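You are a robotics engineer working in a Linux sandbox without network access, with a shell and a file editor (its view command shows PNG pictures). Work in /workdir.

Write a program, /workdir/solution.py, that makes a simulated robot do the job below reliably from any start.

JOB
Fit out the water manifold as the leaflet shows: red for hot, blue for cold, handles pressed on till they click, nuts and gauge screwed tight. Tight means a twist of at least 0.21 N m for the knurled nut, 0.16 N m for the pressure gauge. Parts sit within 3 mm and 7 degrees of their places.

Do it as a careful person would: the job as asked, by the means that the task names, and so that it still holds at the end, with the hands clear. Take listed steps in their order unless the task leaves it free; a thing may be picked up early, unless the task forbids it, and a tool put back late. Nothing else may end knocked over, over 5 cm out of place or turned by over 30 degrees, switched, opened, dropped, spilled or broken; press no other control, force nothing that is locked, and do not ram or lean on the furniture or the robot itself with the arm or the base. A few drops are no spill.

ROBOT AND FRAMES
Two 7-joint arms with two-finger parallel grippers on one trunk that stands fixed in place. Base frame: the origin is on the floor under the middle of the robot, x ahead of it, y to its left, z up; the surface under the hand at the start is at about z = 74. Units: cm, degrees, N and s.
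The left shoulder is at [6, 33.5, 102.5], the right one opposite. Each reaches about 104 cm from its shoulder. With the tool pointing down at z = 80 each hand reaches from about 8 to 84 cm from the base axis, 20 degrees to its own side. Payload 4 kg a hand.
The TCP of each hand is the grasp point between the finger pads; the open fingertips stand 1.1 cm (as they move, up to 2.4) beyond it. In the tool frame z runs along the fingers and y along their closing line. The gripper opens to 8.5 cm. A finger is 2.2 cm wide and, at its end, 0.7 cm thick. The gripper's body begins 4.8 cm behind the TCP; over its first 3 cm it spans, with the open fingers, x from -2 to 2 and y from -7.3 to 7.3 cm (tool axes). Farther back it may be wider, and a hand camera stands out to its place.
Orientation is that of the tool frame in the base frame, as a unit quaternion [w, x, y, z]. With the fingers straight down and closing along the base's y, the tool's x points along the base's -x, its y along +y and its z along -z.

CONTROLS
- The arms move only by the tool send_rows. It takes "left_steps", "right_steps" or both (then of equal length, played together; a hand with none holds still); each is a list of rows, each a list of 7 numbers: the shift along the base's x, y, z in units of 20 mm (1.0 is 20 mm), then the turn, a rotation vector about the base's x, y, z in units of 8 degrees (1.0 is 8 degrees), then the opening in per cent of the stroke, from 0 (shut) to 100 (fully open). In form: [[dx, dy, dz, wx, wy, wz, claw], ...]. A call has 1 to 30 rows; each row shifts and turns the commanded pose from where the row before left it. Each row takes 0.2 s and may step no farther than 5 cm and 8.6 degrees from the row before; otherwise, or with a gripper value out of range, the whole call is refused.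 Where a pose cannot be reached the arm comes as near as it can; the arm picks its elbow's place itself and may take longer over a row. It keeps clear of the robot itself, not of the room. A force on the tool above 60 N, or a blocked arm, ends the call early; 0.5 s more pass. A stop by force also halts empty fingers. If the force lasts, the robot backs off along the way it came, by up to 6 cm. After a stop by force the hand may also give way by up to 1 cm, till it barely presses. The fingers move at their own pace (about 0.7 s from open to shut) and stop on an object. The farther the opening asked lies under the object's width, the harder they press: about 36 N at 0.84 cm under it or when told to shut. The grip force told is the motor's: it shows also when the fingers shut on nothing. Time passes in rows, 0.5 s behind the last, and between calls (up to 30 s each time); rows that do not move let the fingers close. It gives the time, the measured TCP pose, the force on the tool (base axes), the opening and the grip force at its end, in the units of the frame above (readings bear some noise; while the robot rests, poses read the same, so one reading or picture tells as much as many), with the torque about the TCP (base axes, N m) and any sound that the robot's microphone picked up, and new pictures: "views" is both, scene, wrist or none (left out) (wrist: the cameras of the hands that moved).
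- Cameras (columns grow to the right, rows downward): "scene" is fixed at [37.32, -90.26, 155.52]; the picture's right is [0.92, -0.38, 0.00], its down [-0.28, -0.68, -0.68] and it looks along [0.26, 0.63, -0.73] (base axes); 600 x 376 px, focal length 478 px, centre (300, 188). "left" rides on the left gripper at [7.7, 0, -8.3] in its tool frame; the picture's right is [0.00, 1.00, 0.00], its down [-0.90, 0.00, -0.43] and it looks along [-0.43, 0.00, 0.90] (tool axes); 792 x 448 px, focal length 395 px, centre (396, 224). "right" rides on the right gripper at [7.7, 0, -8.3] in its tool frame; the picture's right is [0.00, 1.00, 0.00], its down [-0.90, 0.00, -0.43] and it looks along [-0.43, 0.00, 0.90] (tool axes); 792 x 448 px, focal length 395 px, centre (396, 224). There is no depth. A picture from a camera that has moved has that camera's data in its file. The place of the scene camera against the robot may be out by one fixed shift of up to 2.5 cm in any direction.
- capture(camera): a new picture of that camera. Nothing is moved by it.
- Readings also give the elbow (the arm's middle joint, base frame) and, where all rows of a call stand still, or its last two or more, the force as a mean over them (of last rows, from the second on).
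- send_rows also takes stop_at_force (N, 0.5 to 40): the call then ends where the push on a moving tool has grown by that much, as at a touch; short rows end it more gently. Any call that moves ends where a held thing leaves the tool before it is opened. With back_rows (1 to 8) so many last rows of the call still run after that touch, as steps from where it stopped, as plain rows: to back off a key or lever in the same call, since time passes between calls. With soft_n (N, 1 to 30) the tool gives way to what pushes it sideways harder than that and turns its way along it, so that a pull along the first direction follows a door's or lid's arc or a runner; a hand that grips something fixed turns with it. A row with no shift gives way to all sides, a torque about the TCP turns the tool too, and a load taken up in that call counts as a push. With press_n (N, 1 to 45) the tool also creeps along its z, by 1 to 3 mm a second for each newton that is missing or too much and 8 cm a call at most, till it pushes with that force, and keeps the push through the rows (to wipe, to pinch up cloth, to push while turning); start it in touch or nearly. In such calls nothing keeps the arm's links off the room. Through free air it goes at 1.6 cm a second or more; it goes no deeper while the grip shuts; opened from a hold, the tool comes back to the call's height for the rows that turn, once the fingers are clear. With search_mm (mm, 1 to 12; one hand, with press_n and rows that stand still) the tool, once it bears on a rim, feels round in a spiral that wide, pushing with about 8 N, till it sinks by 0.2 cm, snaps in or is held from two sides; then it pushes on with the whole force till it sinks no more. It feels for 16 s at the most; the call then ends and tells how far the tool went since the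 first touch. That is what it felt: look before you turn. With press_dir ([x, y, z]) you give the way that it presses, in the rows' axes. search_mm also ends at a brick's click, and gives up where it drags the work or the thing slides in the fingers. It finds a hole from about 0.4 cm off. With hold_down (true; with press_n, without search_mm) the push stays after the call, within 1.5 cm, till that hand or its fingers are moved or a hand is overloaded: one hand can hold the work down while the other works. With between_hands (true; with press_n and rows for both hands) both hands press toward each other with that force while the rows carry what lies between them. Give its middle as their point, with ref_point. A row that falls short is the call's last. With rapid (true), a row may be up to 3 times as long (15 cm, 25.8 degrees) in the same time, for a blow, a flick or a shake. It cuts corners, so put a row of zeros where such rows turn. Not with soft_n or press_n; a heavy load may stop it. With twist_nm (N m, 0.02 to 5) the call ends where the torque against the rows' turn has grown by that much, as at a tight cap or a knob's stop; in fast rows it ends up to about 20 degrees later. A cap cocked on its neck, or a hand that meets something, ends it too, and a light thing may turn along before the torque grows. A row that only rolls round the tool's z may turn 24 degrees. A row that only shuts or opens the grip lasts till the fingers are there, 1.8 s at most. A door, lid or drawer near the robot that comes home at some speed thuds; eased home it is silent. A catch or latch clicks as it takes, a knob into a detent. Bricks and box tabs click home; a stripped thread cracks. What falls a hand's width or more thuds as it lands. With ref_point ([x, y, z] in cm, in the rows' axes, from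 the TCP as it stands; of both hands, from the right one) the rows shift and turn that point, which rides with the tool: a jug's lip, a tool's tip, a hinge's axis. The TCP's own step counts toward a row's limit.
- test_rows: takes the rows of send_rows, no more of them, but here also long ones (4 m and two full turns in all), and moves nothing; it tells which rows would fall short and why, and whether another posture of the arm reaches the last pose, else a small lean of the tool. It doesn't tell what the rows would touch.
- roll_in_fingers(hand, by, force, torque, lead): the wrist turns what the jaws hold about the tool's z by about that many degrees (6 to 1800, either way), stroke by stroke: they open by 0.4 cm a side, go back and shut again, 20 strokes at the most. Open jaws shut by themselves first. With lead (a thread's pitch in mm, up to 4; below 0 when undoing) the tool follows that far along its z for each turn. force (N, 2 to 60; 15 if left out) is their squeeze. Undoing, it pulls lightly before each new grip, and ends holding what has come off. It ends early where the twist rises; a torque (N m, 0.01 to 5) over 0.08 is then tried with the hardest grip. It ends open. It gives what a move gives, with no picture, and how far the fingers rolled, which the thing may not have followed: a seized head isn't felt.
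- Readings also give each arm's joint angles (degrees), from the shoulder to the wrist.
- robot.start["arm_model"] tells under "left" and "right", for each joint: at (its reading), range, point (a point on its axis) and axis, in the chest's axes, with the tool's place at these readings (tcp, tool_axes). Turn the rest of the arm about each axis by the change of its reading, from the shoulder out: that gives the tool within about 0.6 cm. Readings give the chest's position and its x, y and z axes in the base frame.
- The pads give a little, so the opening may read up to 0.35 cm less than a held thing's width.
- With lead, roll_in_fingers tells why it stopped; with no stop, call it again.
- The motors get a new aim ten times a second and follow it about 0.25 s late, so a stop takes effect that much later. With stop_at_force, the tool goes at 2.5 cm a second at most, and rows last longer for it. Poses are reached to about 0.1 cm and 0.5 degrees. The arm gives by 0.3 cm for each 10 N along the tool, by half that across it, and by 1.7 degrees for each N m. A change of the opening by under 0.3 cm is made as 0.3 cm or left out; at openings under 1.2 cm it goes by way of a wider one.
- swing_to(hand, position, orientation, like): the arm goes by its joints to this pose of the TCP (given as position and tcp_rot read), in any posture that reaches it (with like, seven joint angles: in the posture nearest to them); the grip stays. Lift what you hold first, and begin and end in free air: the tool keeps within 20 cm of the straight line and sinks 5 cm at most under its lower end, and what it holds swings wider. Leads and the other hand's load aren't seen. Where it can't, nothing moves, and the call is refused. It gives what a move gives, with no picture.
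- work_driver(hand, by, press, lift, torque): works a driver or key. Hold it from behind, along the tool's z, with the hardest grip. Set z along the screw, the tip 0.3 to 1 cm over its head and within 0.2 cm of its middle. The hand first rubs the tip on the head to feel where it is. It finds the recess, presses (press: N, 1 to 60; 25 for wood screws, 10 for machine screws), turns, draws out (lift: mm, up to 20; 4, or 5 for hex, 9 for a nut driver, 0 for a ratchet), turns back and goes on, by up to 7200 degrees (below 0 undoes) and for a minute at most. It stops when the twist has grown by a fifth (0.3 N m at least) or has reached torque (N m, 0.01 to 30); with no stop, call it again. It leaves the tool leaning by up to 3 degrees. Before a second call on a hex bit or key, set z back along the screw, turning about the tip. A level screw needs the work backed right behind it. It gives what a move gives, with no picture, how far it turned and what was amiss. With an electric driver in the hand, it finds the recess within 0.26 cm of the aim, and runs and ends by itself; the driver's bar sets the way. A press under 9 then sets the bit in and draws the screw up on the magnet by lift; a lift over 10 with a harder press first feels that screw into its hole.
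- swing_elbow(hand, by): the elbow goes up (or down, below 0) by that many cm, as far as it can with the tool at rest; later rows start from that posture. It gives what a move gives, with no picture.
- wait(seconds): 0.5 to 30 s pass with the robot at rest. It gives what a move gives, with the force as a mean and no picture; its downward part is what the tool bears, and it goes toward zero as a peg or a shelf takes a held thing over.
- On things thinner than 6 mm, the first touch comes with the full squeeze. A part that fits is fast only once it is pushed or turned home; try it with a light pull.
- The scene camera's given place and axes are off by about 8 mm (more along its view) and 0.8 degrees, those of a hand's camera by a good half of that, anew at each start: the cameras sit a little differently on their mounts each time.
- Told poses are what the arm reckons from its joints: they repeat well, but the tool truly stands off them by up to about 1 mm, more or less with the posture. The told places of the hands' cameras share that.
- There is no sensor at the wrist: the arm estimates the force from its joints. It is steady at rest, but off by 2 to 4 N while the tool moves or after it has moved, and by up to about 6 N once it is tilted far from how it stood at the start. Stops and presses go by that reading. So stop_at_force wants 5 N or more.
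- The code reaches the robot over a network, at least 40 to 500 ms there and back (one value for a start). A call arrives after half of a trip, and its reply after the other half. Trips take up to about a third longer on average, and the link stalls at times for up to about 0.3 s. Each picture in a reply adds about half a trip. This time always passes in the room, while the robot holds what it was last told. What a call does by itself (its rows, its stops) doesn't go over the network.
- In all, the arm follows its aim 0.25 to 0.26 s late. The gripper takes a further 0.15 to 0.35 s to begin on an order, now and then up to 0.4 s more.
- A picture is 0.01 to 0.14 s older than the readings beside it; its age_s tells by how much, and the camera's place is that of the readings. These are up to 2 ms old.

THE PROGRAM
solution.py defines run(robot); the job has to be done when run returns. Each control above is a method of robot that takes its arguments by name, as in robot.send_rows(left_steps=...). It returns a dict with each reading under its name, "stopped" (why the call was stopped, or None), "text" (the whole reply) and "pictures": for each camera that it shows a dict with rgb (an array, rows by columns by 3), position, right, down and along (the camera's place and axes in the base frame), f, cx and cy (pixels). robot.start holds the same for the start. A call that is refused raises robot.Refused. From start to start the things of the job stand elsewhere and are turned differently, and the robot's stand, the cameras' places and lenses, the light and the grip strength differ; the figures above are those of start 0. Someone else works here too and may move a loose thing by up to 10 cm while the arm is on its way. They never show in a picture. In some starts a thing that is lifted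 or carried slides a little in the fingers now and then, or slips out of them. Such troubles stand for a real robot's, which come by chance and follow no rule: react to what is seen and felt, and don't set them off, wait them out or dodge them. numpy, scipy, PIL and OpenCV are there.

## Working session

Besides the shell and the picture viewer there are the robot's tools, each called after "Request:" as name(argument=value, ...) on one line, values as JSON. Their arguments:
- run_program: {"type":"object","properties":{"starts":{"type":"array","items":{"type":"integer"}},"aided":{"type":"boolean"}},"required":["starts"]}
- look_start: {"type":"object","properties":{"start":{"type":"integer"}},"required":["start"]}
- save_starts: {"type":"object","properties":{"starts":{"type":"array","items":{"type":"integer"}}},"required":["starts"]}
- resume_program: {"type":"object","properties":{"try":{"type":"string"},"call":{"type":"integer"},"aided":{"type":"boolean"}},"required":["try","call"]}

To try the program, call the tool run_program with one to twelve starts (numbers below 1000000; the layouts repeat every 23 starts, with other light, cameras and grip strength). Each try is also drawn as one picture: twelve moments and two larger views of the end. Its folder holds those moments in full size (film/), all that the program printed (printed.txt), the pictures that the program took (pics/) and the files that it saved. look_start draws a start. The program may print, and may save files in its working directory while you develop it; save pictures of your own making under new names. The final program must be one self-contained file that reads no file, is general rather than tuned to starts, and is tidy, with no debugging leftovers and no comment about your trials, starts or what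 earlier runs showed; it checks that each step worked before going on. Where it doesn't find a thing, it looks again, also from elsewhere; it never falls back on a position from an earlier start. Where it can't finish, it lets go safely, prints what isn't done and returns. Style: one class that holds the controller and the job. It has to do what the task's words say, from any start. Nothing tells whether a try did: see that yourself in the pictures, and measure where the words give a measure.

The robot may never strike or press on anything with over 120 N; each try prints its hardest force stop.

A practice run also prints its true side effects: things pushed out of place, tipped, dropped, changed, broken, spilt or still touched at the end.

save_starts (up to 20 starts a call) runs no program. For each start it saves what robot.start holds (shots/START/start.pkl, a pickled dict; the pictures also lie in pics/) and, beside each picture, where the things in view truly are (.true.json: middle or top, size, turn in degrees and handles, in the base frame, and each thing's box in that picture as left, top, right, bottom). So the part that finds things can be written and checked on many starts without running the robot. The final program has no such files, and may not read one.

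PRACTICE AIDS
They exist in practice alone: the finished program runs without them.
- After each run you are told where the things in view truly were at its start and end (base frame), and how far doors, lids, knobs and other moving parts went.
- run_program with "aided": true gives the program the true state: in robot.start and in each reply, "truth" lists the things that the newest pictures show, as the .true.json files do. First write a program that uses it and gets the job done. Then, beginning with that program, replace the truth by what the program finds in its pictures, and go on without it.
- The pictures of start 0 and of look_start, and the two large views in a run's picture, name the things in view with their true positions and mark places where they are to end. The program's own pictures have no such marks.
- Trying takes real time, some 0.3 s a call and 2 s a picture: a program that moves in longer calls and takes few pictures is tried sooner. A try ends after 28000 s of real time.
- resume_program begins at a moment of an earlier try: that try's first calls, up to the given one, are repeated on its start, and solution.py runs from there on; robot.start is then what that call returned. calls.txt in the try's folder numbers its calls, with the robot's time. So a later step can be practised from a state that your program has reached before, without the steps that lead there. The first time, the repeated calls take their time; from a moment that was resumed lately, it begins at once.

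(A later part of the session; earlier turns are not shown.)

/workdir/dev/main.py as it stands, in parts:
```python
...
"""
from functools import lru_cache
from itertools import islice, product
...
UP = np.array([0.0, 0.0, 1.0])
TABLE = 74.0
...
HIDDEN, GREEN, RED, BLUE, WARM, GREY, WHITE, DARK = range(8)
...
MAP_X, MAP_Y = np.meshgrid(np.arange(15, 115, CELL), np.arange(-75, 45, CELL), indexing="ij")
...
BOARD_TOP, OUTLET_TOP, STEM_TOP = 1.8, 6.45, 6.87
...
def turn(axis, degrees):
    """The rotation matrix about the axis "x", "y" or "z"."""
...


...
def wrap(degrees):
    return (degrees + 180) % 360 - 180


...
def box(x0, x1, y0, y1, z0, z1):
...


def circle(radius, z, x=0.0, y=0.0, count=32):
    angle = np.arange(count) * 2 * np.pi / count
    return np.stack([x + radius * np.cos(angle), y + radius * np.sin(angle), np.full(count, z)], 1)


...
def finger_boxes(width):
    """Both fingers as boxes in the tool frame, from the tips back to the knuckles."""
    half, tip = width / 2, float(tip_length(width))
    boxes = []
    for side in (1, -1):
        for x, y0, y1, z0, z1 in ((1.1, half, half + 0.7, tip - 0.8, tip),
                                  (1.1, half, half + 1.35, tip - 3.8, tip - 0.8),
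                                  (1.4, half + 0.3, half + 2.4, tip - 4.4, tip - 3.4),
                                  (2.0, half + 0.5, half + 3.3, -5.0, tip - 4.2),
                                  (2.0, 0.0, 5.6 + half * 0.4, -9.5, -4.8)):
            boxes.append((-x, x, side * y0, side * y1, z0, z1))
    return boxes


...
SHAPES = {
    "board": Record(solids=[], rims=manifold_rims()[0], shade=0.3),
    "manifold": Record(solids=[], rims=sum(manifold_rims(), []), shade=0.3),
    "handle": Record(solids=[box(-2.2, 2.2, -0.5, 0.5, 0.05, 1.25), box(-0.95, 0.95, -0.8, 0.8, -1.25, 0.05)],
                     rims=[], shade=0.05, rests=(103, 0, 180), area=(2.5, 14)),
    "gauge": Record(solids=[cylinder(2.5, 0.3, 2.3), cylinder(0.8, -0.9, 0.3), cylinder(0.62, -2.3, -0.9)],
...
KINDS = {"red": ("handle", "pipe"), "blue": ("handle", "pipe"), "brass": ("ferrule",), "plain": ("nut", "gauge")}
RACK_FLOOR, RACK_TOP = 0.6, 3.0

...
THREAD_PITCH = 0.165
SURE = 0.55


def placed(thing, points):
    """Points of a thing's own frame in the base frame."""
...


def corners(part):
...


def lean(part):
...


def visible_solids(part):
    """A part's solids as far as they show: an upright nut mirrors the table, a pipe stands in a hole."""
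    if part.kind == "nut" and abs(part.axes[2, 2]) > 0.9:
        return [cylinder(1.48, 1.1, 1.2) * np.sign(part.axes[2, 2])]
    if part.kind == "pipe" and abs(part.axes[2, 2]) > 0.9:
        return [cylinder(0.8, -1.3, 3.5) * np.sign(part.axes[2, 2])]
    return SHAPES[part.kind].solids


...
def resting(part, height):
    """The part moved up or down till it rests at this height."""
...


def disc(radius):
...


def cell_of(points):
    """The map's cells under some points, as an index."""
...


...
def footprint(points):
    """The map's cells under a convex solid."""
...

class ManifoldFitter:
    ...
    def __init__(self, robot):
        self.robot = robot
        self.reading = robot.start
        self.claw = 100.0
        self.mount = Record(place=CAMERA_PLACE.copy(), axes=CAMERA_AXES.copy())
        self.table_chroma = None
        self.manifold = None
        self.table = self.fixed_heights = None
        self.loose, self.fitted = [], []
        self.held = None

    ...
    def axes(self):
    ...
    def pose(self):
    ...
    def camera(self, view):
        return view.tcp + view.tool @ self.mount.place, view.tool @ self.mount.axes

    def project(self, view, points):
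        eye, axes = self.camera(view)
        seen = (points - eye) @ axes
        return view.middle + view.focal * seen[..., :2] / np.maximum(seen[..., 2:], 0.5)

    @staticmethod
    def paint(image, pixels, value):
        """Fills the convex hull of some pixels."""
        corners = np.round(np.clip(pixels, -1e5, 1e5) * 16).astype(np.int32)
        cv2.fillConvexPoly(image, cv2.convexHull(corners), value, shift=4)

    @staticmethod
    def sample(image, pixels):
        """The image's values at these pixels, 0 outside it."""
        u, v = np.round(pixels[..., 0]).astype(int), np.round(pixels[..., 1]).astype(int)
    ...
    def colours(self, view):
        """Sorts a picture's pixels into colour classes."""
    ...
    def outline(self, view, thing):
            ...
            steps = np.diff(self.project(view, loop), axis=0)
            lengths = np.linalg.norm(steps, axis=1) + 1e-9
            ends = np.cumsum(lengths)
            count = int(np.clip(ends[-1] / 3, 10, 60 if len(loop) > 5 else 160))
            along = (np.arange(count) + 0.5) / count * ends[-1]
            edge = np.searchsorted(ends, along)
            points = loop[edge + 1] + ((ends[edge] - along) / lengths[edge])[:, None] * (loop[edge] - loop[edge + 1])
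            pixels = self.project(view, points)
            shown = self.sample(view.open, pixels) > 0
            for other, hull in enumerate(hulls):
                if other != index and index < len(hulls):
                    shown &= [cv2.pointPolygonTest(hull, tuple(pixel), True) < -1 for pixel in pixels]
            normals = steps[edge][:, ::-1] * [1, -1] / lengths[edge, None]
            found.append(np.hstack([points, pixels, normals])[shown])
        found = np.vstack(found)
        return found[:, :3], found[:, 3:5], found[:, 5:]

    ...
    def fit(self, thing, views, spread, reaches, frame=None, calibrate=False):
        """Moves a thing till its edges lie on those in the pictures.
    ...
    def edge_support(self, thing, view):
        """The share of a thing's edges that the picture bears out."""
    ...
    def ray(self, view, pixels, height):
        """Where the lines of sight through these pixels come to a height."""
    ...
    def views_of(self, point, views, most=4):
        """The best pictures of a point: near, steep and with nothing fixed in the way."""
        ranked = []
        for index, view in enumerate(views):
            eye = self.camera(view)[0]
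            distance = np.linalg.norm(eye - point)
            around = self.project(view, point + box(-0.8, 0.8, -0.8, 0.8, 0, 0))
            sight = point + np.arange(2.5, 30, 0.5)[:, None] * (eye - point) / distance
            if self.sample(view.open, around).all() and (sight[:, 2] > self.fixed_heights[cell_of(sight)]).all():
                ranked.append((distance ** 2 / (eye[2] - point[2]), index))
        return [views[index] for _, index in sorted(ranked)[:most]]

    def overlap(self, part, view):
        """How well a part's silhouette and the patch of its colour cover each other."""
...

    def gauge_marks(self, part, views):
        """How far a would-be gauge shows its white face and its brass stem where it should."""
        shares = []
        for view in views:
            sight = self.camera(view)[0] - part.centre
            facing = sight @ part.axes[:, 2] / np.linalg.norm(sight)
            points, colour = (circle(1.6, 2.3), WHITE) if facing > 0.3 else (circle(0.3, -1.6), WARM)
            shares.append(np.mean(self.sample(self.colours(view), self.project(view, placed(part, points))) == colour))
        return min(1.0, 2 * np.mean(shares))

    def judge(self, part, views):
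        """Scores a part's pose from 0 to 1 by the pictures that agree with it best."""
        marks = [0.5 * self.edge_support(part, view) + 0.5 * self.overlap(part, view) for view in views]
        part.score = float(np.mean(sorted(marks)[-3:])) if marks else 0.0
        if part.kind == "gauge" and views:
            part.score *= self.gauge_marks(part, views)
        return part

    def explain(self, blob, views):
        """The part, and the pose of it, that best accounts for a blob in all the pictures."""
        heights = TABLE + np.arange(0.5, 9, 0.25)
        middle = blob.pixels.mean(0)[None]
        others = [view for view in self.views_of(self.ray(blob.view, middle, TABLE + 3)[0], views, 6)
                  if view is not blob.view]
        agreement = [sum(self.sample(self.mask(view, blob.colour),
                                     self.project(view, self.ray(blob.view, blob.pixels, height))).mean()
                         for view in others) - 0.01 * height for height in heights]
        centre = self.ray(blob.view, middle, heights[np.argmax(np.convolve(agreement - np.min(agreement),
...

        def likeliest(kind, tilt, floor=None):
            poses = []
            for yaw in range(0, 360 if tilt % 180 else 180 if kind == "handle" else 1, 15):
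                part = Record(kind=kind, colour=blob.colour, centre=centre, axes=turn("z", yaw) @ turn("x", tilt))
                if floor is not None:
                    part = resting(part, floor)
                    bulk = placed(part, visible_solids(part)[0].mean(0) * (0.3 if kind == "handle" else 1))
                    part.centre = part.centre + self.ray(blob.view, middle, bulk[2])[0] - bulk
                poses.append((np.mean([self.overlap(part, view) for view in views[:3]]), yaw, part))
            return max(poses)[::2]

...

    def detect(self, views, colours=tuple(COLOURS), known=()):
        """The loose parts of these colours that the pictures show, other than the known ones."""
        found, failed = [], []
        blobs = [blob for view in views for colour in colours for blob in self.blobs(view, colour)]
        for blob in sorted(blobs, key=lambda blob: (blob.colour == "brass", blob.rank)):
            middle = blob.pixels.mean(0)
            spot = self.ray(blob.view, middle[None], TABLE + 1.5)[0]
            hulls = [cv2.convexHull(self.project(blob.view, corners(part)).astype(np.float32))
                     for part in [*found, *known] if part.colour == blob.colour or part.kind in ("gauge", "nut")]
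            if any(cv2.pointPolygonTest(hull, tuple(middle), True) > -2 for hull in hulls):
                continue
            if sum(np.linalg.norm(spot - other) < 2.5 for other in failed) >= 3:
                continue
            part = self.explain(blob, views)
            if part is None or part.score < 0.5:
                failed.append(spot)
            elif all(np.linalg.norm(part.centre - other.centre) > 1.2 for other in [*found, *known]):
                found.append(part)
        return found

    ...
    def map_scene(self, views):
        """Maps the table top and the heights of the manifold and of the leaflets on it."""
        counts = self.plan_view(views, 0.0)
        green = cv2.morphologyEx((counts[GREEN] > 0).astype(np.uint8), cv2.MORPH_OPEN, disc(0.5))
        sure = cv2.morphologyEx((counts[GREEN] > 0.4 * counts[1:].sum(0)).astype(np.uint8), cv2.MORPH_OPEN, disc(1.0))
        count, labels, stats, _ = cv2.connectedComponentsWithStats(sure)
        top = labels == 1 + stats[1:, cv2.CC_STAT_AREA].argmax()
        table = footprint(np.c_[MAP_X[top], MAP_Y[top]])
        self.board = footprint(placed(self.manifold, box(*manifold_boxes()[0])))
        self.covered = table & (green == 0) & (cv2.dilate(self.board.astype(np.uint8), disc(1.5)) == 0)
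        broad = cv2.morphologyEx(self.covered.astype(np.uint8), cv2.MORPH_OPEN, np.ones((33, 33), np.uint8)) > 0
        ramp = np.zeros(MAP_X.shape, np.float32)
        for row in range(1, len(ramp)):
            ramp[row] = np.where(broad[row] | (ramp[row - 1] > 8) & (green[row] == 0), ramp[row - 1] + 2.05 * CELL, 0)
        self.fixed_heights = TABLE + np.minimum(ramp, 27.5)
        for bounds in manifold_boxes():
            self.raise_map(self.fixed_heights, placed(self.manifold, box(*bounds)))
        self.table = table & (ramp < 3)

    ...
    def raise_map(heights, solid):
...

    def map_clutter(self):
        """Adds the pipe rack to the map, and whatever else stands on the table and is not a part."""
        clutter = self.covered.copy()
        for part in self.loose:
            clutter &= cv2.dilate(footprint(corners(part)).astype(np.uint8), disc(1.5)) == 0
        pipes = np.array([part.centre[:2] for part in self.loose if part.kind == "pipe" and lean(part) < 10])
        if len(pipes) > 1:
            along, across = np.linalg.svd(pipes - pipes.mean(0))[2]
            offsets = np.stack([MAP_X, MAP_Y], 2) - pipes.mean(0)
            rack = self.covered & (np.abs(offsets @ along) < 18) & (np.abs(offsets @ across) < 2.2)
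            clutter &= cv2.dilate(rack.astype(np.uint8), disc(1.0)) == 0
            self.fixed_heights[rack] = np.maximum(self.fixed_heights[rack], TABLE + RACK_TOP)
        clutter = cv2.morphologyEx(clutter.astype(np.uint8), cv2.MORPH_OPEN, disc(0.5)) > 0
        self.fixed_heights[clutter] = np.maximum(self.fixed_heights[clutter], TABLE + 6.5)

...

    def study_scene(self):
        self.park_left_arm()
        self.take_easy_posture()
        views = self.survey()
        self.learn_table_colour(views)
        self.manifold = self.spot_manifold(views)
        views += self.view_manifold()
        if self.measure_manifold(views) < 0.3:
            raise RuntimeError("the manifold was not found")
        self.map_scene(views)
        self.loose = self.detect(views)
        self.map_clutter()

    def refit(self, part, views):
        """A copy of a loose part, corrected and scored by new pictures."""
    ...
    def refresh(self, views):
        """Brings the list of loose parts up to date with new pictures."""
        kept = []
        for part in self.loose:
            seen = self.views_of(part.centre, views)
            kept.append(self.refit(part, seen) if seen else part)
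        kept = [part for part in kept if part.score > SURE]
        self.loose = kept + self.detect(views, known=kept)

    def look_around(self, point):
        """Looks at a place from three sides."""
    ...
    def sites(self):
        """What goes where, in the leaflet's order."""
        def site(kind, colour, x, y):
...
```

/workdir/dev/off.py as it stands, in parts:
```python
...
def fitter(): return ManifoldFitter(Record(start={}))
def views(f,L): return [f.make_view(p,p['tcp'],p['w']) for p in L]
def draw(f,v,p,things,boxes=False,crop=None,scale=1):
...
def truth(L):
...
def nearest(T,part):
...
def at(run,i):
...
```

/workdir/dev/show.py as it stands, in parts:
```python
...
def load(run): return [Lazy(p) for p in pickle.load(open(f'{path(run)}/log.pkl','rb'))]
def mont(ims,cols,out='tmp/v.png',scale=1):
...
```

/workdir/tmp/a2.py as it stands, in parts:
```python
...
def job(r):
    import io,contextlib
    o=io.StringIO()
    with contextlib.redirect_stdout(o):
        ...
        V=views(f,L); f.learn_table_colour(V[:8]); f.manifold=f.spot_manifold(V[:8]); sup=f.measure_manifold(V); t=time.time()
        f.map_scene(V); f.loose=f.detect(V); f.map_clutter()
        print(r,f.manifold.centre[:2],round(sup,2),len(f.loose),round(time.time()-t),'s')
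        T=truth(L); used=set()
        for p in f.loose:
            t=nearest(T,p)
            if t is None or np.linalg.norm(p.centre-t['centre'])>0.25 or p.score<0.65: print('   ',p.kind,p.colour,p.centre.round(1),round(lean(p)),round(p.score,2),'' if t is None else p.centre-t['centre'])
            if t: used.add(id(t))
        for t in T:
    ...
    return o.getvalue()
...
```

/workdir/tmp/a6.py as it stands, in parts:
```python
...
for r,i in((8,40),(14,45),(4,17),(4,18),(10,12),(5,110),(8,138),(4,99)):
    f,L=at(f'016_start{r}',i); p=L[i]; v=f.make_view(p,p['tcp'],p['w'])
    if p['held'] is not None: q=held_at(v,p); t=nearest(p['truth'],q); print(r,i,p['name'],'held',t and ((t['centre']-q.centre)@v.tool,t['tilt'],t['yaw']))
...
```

```bash
cd /workdir && cat > tmp/a8.py <<'E'
exec(open('dev/off.py').read())
for d in sorted(glob.glob(f'runs/{sys.argv[1]}_start*'),key=lambda d:int(d.split('start')[1])):
    C=pickle.load(open(f'{d}/calls.pkl','rb')); C=[c for c in C if 'right_joint angles' in c]; J=np.array([c['right_joint angles'] for c in C])
    odd=np.flatnonzero((np.abs(J[:,0])>90)|(np.abs(J[:,2])>90))
    odd=odd[odd>1]
    print(d.split('start')[1],'J3 at end of survey',J[13,2],'odd',len(odd),[(i,C[i]['tag'],np.round(C[i]['right_position']).tolist(),J[i,:3].round().tolist()) for i in (odd[0]-1,odd[0])] if len(odd) else '', 'minJ2',J[2:,1].min())
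C=pickle.load(open('runs/016_start5/calls.pkl','rb'))
print([np.round(c['right_joint angles'][:3]).tolist() for c in C[1:14]])
C=pickle.load(open('runs/016_start7/calls.pkl','rb')); print([(c['right_position'][2],c.get('heard')) for c in C[99:104]])
E
python tmp/a8.py 016 | cut -c1-260
```

```text
0 J3 at end of survey 48.4 odd 0  minJ2 -12.0
2 J3 at end of survey 50.2 odd 0  minJ2 -11.1
3 J3 at end of survey 45.1 odd 0  minJ2 -10.7
4 J3 at end of survey 49.6 odd 0  minJ2 -10.4
5 J3 at end of survey 44.6 odd 21 [(np.int64(150), 'look_everywhere', [45.0, -40.0, 100.0], [43.0, 31.0, 81.0]), (np.int64(151), 'look_everywhere', [38.0, -45.0, 99.0], [79.0, 22.0, 126.0])] minJ2 -70.8
6 J3 at end of survey 40.8 odd 0  minJ2 -11.3
7 J3 at end of survey 42.2 odd 0  minJ2 -10.5
8 J3 at end of survey 36.1 odd 0  minJ2 -12.1
9 J3 at end of survey 44.0 odd 0  minJ2 -10.3
10 J3 at end of survey 45.3 odd 0  minJ2 -12.7
11 J3 at end of survey 48.6 odd 79 [(np.int64(133), 'look_everywhere', [45.0, -40.0, 100.0], [41.0, 27.0, 75.0]), (np.int64(134), 'look_everywhere', [38.0, -45.0, 99.0], [84.0, 19.0, 128.0])] minJ2 -75.5
14 J3 at end of survey 49.2 odd 0  minJ2 -10.3
[[-15.0, 12.0, -5.0], [-22.0, -7.0, -0.0], [-19.0, 19.0, -1.0], [-16.0, 43.0, 0.0], [0.0, 43.0, -5.0], [19.0, 43.0, -9.0], [21.0, 19.0, -13.0], [1.0, 17.0, -4.0], [8.0, -10.0, -17.0], [5.0, 44.0, -9.0], [14.0, 44.0, 11.0], [23.0, 45.0, 30.0], [30.0, 48.0, 45.0
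[(84.91, None), (84.96, None), (83.81, 'snap'), (83.73, None), (83.73, None)]
```

```bash
cd /workdir && cat > tmp/a9.py <<'E'
exec(open('dev/off.py').read())
ims=[]
for r,c,kind,col,yaw in((0,(77.5,-33.8,74.79),'handle','red',-3),(11,(50.3,-18.5,74.79),'handle','blue',178),(7,(73.0,-40.4,74.79),'handle','blue',-9),(8,(55.4,-48.7,74.5),'ferrule','brass',0)):
    f,L=at(f'016_start{r}',0); V=views(f,L[:12]); c=np.array(c)
    q=Record(kind=kind,colour=col,centre=c,axes=turn('z',yaw+90)@turn('x',103 if kind=='handle' else 0),level=True)
    S=f.views_of(c,V,6); print(r,[(next(i for i,v in enumerate(V) if v is s),round(f.edge_support(q,s),2),round(float(f.overlap(q,s)),2)) for s in S])
    for k in range(6):
        if k<len(S):
            i=next(i for i,v in enumerate(V) if v is S[k]); ims.append(draw(f,S[k],L[i],[q],crop=(c,4,200),scale=3))
        else: ims.append(np.zeros((200,200,3),np.uint8))
mont(ims,6)
E
python tmp/a9.py
```

```text
0 [(3, np.float32(0.74), 0.9), (11, np.float32(0.27), 0.63), (8, np.float32(0.23), 0.78), (6, np.float32(0.32), 0.79), (1, np.float32(0.21), 0.47), (4, np.float32(0.59), 0.84)]
11 [(8, np.float32(0.34), 0.89), (11, np.float32(0.31), 0.88), (9, np.float32(0.64), 0.9), (10, np.float32(0.59), 0.88), (7, np.float32(0.83), 0.89), (6, np.float32(0.74), 0.9)]
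7 [(3, np.float32(0.83), 0.9), (1, np.float32(0.7), 0.88), (6, np.float32(0.57), 0.92), (8, np.float32(0.37), 0.9)]
8 [(1, np.float32(0.53), 0.9), (0, np.float32(0.56), 0.89)]
```

View /workdir/tmp/v.png

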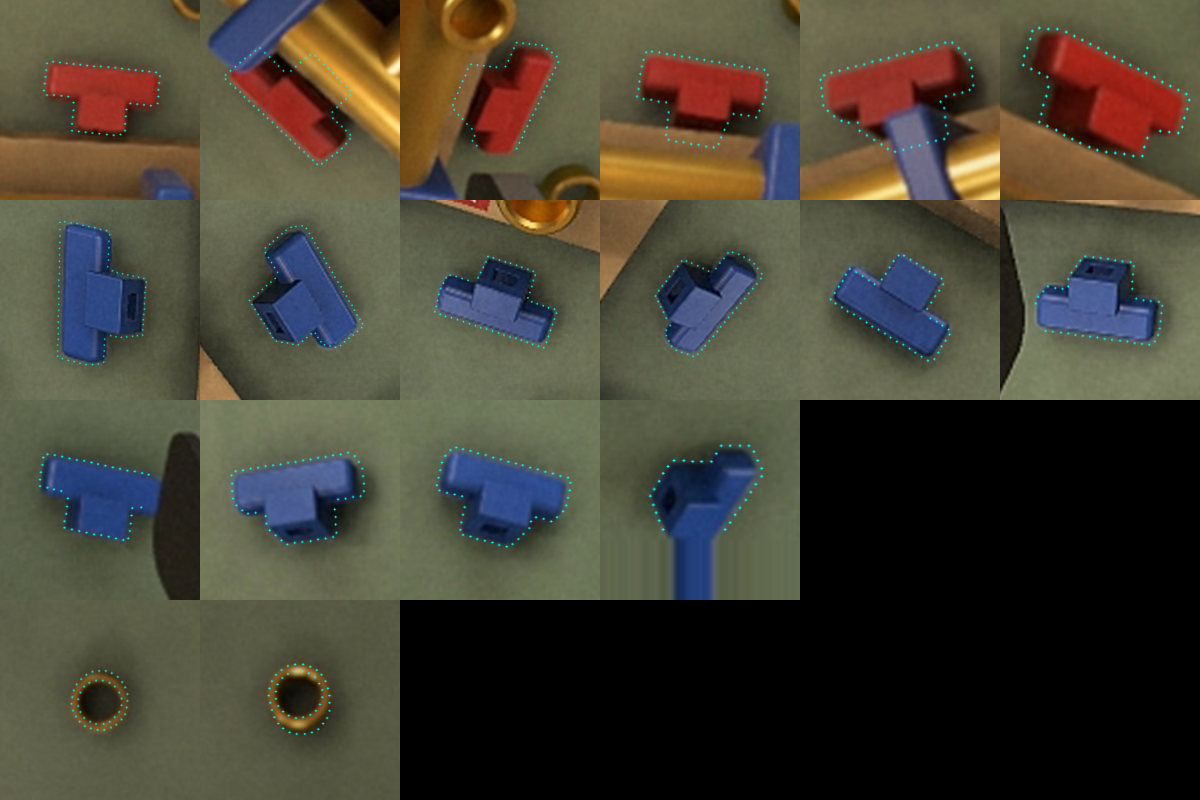

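```bash
cd /workdir && cat > tmp/b1.py <<'E'
exec(open('dev/off.py').read())
import pickle,itertools
D=[]
for r in (0,2,3,5,7,9,10,14):
    f=fitter(); vars(f).update(pickle.load(open(f'tmp/state_016_start{r}.pkl','rb'))); L=load(f'016_start{r}')[:12]; V=views(f,L); T=truth(L)
    for p in f.loose:
        S=f.views_of(p.centre,V)
        if p.kind=='handle' and p.level and S: D.append((f,p,S))
        if p.colour=='plain' and S and r in(0,2,7,10,14):
            o=[]
            for v in S[:3]:
                m=np.zeros(v.open.shape,np.uint8)
                for s in visible_solids(p): f.paint(m,f.project(v,placed(p,s)),1)
                m=(m&v.open)>0; light=v.tone.mean(2); lev=np.median(light[f.colours(v)==GREEN]); o.append(np.percentile(light[m]-lev,(10,50,85)))
            print(r,p.kind,round(lean(p)),'REAL' if nearest(T,p) or p.kind=='gauge' and p.score>0.7 else 'fake',round(p.score,2),np.mean(o,0),end=' | ' if 0 else '\n') if not(p.kind=='nut' and nearest(T,p) and np.random.rand()<0.6) else 0
def rb(x,y,z0,z1,r): return np.vstack([box(-x+a*r,x-a*r,-y+b*r,y-b*r,z0+c*r,z1-c*r) for a,b,c in((0,1,1),(1,0,1),(1,1,0))])
for r,hx,hy,z0,rh in((0,.95,.8,.05,0),(.1,.95,.8,.05,0),(.15,.95,.8,.05,0),(.2,.95,.8,.05,0),(.15,.9,.8,.05,0),(.15,.95,.75,.05,0),(.15,.9,.8,.12,0),(.15,.9,.8,.05,.05)):
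    SHAPES['handle'].solids=[rb(2.2,.5,z0,1.25,r),rb(hx,hy,-1.25,z0+.05,rh)]
    print(r,hx,hy,z0,rh,np.mean([f.refit(p,S).score for f,p,S in D]).round(3),end=' | ')
E
python tmp/b1.py
```

```text
0 nut 0 REAL 0.87 [-1.33  0.4   0.52]
0 gauge 0 REAL 0.75 [-0.76  0.57  0.63]
0 nut 0 REAL 0.84 [-1.18  0.3   0.4 ]
0 nut 90 fake 0.51 [-0.75 -0.43  0.05]
2 gauge 0 REAL 0.78 [-0.81  0.59  0.65]
2 nut 0 REAL 0.88 [-1.38  0.41  0.5 ]
2 nut 90 fake 0.54 [-0.74 -0.43  0.14]
2 nut 0 fake 0.51 [-0.81 -0.26  0.07]
2 nut 90 fake 0.52 [-0.81 -0.51  0.09]
7 gauge 0 REAL 0.81 [-0.83  0.59  0.69]
7 nut 0 REAL 0.84 [-1.07  0.47  0.59]
7 nut 90 fake 0.58 [-0.98 -0.5   0.1 ]
7 nut 90 fake 0.53 [-1.06 -0.02  0.05]
10 nut 0 REAL 0.81 [-0.9   0.42  0.53]
10 nut 90 fake 0.6 [-0.77 -0.44  0.06]
10 gauge 0 REAL 0.83 [-0.81  0.36  0.59]
14 nut 0 REAL 0.85 [-1.09 -0.01  0.08]
14 gauge 90 REAL 0.76 [-1.02 -0.69 -0.3 ]
14 nut 0 REAL 0.79 [-1.19  0.25  0.33]
14 nut 90 fake 0.52 [-0.76 -0.45  0.1 ]
14 nut 90 fake 0.51 [-0.8  -0.51  0.1 ]
14 gauge 0 fake 0.52 [-0.39  0.52  0.54]
0 0.95 0.8 0.05 0 0.784 | 0.1 0.95 0.8 0.05 0 0.82 | 0.15 0.95 0.8 0.05 0 0.834 | 0.2 0.95 0.8 0.05 0 0.838 | 0.15 0.9 0.8 0.05 0 0.853 | 0.15 0.95 0.75 0.05 0 0.851 | 0.15 0.9 0.8 0.12 0 0.836 | 0.15 0.9 0.8 0.05 0.05 0.866 | 
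```

```bash
cd /workdir && python - <<'E'
s=open('dev/main.py').read()
def rep(a,b,n=1):
    global s
    assert s.count(a)>=1,a
    s=s.replace(a,b) if n==0 else s.replace(a,b,n)
def between(a,b,new):
    global s
    i=s.index(a); j=s.index(b,i); s=s[:i]+new+s[j:]
# geometry
rep('''def circle(radius''','''def rounded_box(x, y, z0, z1, bevel):
    return np.vstack([box(a - x, x - a, b - y, y - b, z0 + c, z1 - c) for a, b, c in bevel * (1 - np.eye(3))])


def circle(radius''')
rep('''                                  (2.0, half + 0.5, half + 3.3, -5.0, tip - 4.2),
                                  (2.0, 0.0, 5.6 + half * 0.4, -9.5, -4.8)):''','''                                  (2.0, half + 0.1, half + 1.5, -5.0, tip - 3.9),
                                  (1.4, half + 0.5, half + 3.3, -5.0, tip - 4.3),
                                  (2.0, 0.0, 5.6 + half * 0.4, -9.5, -4.8)):''')
rep('''    """A part's solids as far as they show: an upright nut mirrors the table, a pipe stands in a hole."""
''','''    """A part's solids as they show: a handle is rounded, an upright nut mirrors the table, a pipe stands in a hole."""
    if part.kind == "handle":
        return [rounded_box(2.2, 0.5, 0.05, 1.25, 0.17), rounded_box(0.9, 0.77, -1.25, 0.1, 0.05)]
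''')
rep('''            shown = self.sample(view.open, pixels) > 0
''','''            shown = self.sample(view.open, pixels) > 0
            if getattr(thing, "level", False):
                shown &= self.in_sight(points, eye)
''')
rep('''    @staticmethod
    def nearest_edges''','''    def in_sight(self, points, eye):
        """Which of some points no fixed thing hides from an eye."""
        ways = (eye - points) / np.linalg.norm(eye - points, axis=1, keepdims=True)
        sight = points[:, None] + np.r_[0.75:10:0.5, 10:30:2][:, None] * ways[:, None]
        return (sight[..., 2] > self.solid_heights[cell_of(sight)]).all(1)

    @staticmethod
    def nearest_edges''')
between('''            around = self.project(view, point + box''','''        return [views[index] for _, index''','''            around = point + np.vstack([circle(1.0, 0, count=8), 0.5 * UP])
            seen = self.in_sight(around, eye)
            if seen.sum() > 2 and self.sample(view.open, self.project(view, around)).all():
                ranked.append((distance ** 2 / (eye[2] - point[2]) * (4 - 3 * seen.mean()), index))
''')
between('''    def gauge_marks''','''    def explain''','''    def judge(self, part, views):
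        """Scores a part's pose from 0 to 1 by the pictures that agree with it best."""
        marks = [0.5 * self.edge_support(part, view) + 0.5 * self.overlap(part, view) for view in views]
        part.score = float(np.mean(sorted(marks)[-3:])) if marks else 0.0
        return part

    def gauge_marks(self, part, views):
        """How far a would-be gauge shows its light face and its brass stem where it should."""
        shares = []
        for view in views:
            sight = self.camera(view)[0] - part.centre
            facing = sight @ part.axes[:, 2] / np.linalg.norm(sight)
            points, colours = (circle(1.6, 2.3), (WHITE, GREY)) if facing > 0.5 else (circle(0.3, -1.7), (WARM,))
            shares.append(np.isin(self.sample(self.colours(view), self.project(view, placed(part, points))), colours).mean())
        return min(1.0, 1.5 * np.mean(shares))

''')
between('''        def likeliest(kind''','''    def detect''','''        def guesses(kind, tilt, floor=None):
            """The two likeliest poses with this lean that differ clearly, and how well they cover the blob."""
            poses = []
            for yaw in range(0, 360 if tilt % 180 else 180 if kind == "handle" else 1, 15):
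                part = Record(kind=kind, colour=blob.colour, centre=centre, axes=turn("z", yaw) @ turn("x", tilt),
                              level=floor is not None)
                if part.level:
                    part = resting(part, floor)
                    bulk = placed(part, visible_solids(part)[0].mean(0) * (0.3 if kind == "handle" else 1))
                    part.centre = part.centre + self.ray(blob.view, middle, bulk[2])[0] - bulk
                poses.append((np.mean([self.overlap(part, view) for view in views[:3]]), yaw, part))
            best = max(poses)
            others = [pose for pose in poses if abs(wrap(pose[1] - best[1])) > 100 and pose[0] > 0.8 * best[0]]
            return [pose[::2] for pose in [best, *sorted(others)[-1:]] if pose[0] > 0.25]

        def scored(part, handicap):
            self.judge(part, views).score -= handicap
            part.score *= self.gauge_marks(part, views) if part.kind == "gauge" else 1
            return part

        found = []
        floor = TABLE + (BOARD_TOP if self.board[cell_of(centre)] else 0)
        for kind in blob.kinds:
            for order, tilt in enumerate(SHAPES[kind].rests):
                for _, part in guesses(kind, tilt, floor + (RACK_FLOOR if kind == "pipe" and tilt == 0 else 0)):
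                    self.fit(part, views, (0.5, 0.5, 1e-3, 1e-3, 1e-3, 10), (0.6, 0.4, 0.3, 0.2, 0.12, 0.1))
                    found.append(scored(part, 0.03 * (order > 0)))
        propped = self.solid_heights[cell_of(centre + circle(2.5, 0))].max() > TABLE + 1
        if len(views) > 1 and propped and max([part.score for part in found], default=0) < SURE:
            for kind in blob.kinds:
                tries = [guess for tilt in (20, 45, 70, 90, 110, 135, 160) for guess in guesses(kind, tilt)]
                for _, part in sorted(tries, key=lambda guess: -guess[0])[:4]:
                    self.fit(part, views, (1, 1, 1, 20, 20, 20), (0.7, 0.5, 0.4, 0.3, 0.2, 0.15, 0.1, 0.1))
                    if corners(part)[:, 2].min() > TABLE - 0.3:
                        found.append(scored(part, 0.1))
        return max(found, key=lambda part: part.score, default=None)

''')
rep('''            if part is None or part.score < 0.5:
''','''            if part is None or part.score < (SURE if self.clutter[cell_of(part.centre)] else LIKELY):
''')
rep("SURE = 0.55\n","LIKELY, SURE = 0.5, 0.68\n")
rep("self.fixed_heights = TABLE + np.minimum(ramp, 27.5)","self.solid_heights = TABLE + np.minimum(ramp, 27.5)")
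rep("self.raise_map(self.fixed_heights, placed(self.manifold, box(*bounds)))\n        self.table = table & (ramp < 3)",
    "self.raise_map(self.solid_heights, placed(self.manifold, box(*bounds)))\n        self.table = table & (ramp < 3)\n        self.covered &= cv2.dilate((ramp > 0).astype(np.uint8), disc(1.0)) == 0")
between('''    def map_clutter''','''    def study_scene''','''    def sort_out(self, found):
        """Keeps the likeliest finds as the job's parts; maps the pipe rack and, as clutter, everything else."""
        wanted = Counter((site.kind, site.colour) for site in self.sites())
        for part in sorted(found, key=lambda part: -part.score):
            if wanted[part.kind, part.colour] and part.score > SURE - 0.06:
                wanted[part.kind, part.colour] -= 1
                self.loose.append(part)
        clutter = self.covered.copy()
        pipes = np.array([part.centre[:2] for part in self.loose if part.kind == "pipe" and lean(part) < 10])
        if len(pipes) > 1:
            along, across = np.linalg.svd(pipes - pipes.mean(0))[2]
            offsets = np.stack([MAP_X, MAP_Y], 2) - pipes.mean(0)
            rack = self.covered & (np.abs(offsets @ along) < 20) & (np.abs(offsets @ across) < 2.2)
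            clutter &= cv2.dilate(rack.astype(np.uint8), disc(1.0)) == 0
            self.rack = rack
        self.clutter = clutter
        self.unclutter()

    def unclutter(self):
        for part in self.loose:
            self.clutter &= cv2.dilate(footprint(corners(part)).astype(np.uint8), disc(1.5)) == 0
        self.clutter = cv2.morphologyEx(self.clutter.astype(np.uint8), cv2.MORPH_OPEN, disc(0.5)) > 0

    def heights(self, without=()):
        """The height map with all parts on it but some."""
        heights = np.maximum(self.solid_heights, TABLE + RACK_TOP * self.rack + CLUTTER_TOP * self.clutter)
        for part in self.loose + self.fitted:
            if all(part is not other for other in without):
                for solid in SHAPES[part.kind].solids:
                    self.raise_map(heights, placed(part, solid))
        return heights.astype(np.float32)

''')
rep("        self.loose = self.detect(views)\n        self.map_clutter()\n","        self.sort_out(self.detect(views))\n")
rep("RACK_FLOOR, RACK_TOP = 0.6, 3.0","RACK_FLOOR, RACK_TOP, CLUTTER_TOP = 0.6, 3.0, 6.5")
rep("from functools","from collections import Counter\nfrom functools")
rep("        self.table = self.fixed_heights = None\n","        self.table = self.board = self.covered = self.rack = self.clutter = np.zeros(MAP_X.shape, bool)\n        self.solid_heights = np.full(MAP_X.shape, TABLE, np.float32)\n")
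rep("        self.loose, self.fitted = [], []\n","        self.loose, self.fitted, self.open_sites = [], [], []\n")
rep('''        kept = [part for part in kept if part.score > SURE]
        self.loose = kept + self.detect(views, known=kept)
''','''        kept = [part for part in kept if part.score > SURE]
        self.loose = kept + self.detect(views, known=kept)
        self.unclutter()
''')
open('dev/main.py','w').write(s)
t=open('tmp/a2.py').read().replace("f.loose=f.detect(V); f.map_clutter()","found=f.detect(V); f.sort_out(found)").replace("round(time.time()-t),'s')","round(time.time()-t),'s','fakes',[round(p.score,2) for p in found if all(p is not q for q in f.loose)],'min',round(min(p.score for p in f.loose),2))").replace("if t is None or np","if (t is None and p.kind!='gauge') or t and np").replace("p.score<0.65","p.score<0.72")
open('tmp/a2.py','w').write(t)
E
OMP_NUM_THREADS=1 python tmp/a2.py '016_*' '013_*'
```

```text
016_start0 [ 62.49 -28.53] 0.78 17 6 s fakes [0.66, 0.52, 0.62, np.float64(0.58), np.float64(0.58), 0.53, 0.57, 0.52, 0.67] min 0.72
016_start2 [ 57.41 -23.51] 0.79 17 5 s fakes [0.53, 0.61, 0.62, 0.6, 0.52, 0.53, 0.62] min 0.78
016_start3 [ 62.48 -18.45] 0.77 17 5 s fakes [np.float64(0.6), np.float64(0.6), 0.51, 0.57, 0.54] min 0.8
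016_start4 [ 57.49 -23.48] 0.79 17 5 s fakes [0.5, 0.61, 0.53, np.float64(0.62), 0.62, 0.51, 0.53] min 0.76
016_start5 [ 62.51 -23.49] 0.78 17 5 s fakes [0.54, 0.54, 0.62, 0.63, 0.6, np.float64(0.6), 0.51, 0.58] min 0.78
016_start6 [ 62.46 -18.49] 0.77 17 5 s fakes [0.62, np.float64(0.55), 0.5, 0.66, 0.56] min 0.75
016_start7 [ 57.51 -13.48] 0.79 17 4 s fakes [np.float64(0.59), 0.58, 0.58, 0.52] min 0.65
    handle blue [ 72.9 -41.   74.8] 103 0.65 [-0.1  -0.58 -0.01]
016_start8 [ 67.47 -28.51] 0.72 17 5 s fakes [0.65, 0.51, 0.62, 0.56, 0.58, 0.56] min 0.66
    nut plain [53.   1.8 75.2] 0 0.69 [0.01 0.   0.  ]
    ferrule brass [ 81.8 -46.3  74.5] 0 0.69 [ 0.03  0.02 -0.  ]
    ferrule brass [ 55.5 -48.8  75.1] 90 0.66 [ 0.05 -0.05  0.59]
016_start9 [ 62.53 -23.45] 0.78 17 6 s fakes [0.51, 0.65, 0.63, np.float64(0.59), 0.54, 0.51, 0.56] min 0.77
016_start10 [ 62.5  -23.49] 0.77 17 4 s fakes [0.51, 0.59, 0.6, 0.62, np.float64(0.61), 0.63] min 0.63
    gauge plain [78.3 18.9 75.9] 52 0.63 
016_start11 [ 57.52 -23.47] 0.82 17 5 s fakes [0.53, 0.63, np.float64(0.6), 0.62, 0.51, 0.59, np.float64(0.55)] min 0.81
016_start14 [ 57.62 -23.51] 0.78 17 5 s fakes [0.64, 0.61, 0.56, 0.51, 0.6, 0.64, 0.5, 0.53] min 0.75
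013_start1 [ 57.53 -23.46] 0.78 17 5 s fakes [0.61, 0.58, 0.67, 0.55, 0.59, 0.57, np.float64(0.71), 0.56] min 0.62
    handle red [ 88.  -49.4  74.8] 103 0.62 [ 0.06  0.12 -0.01]
```

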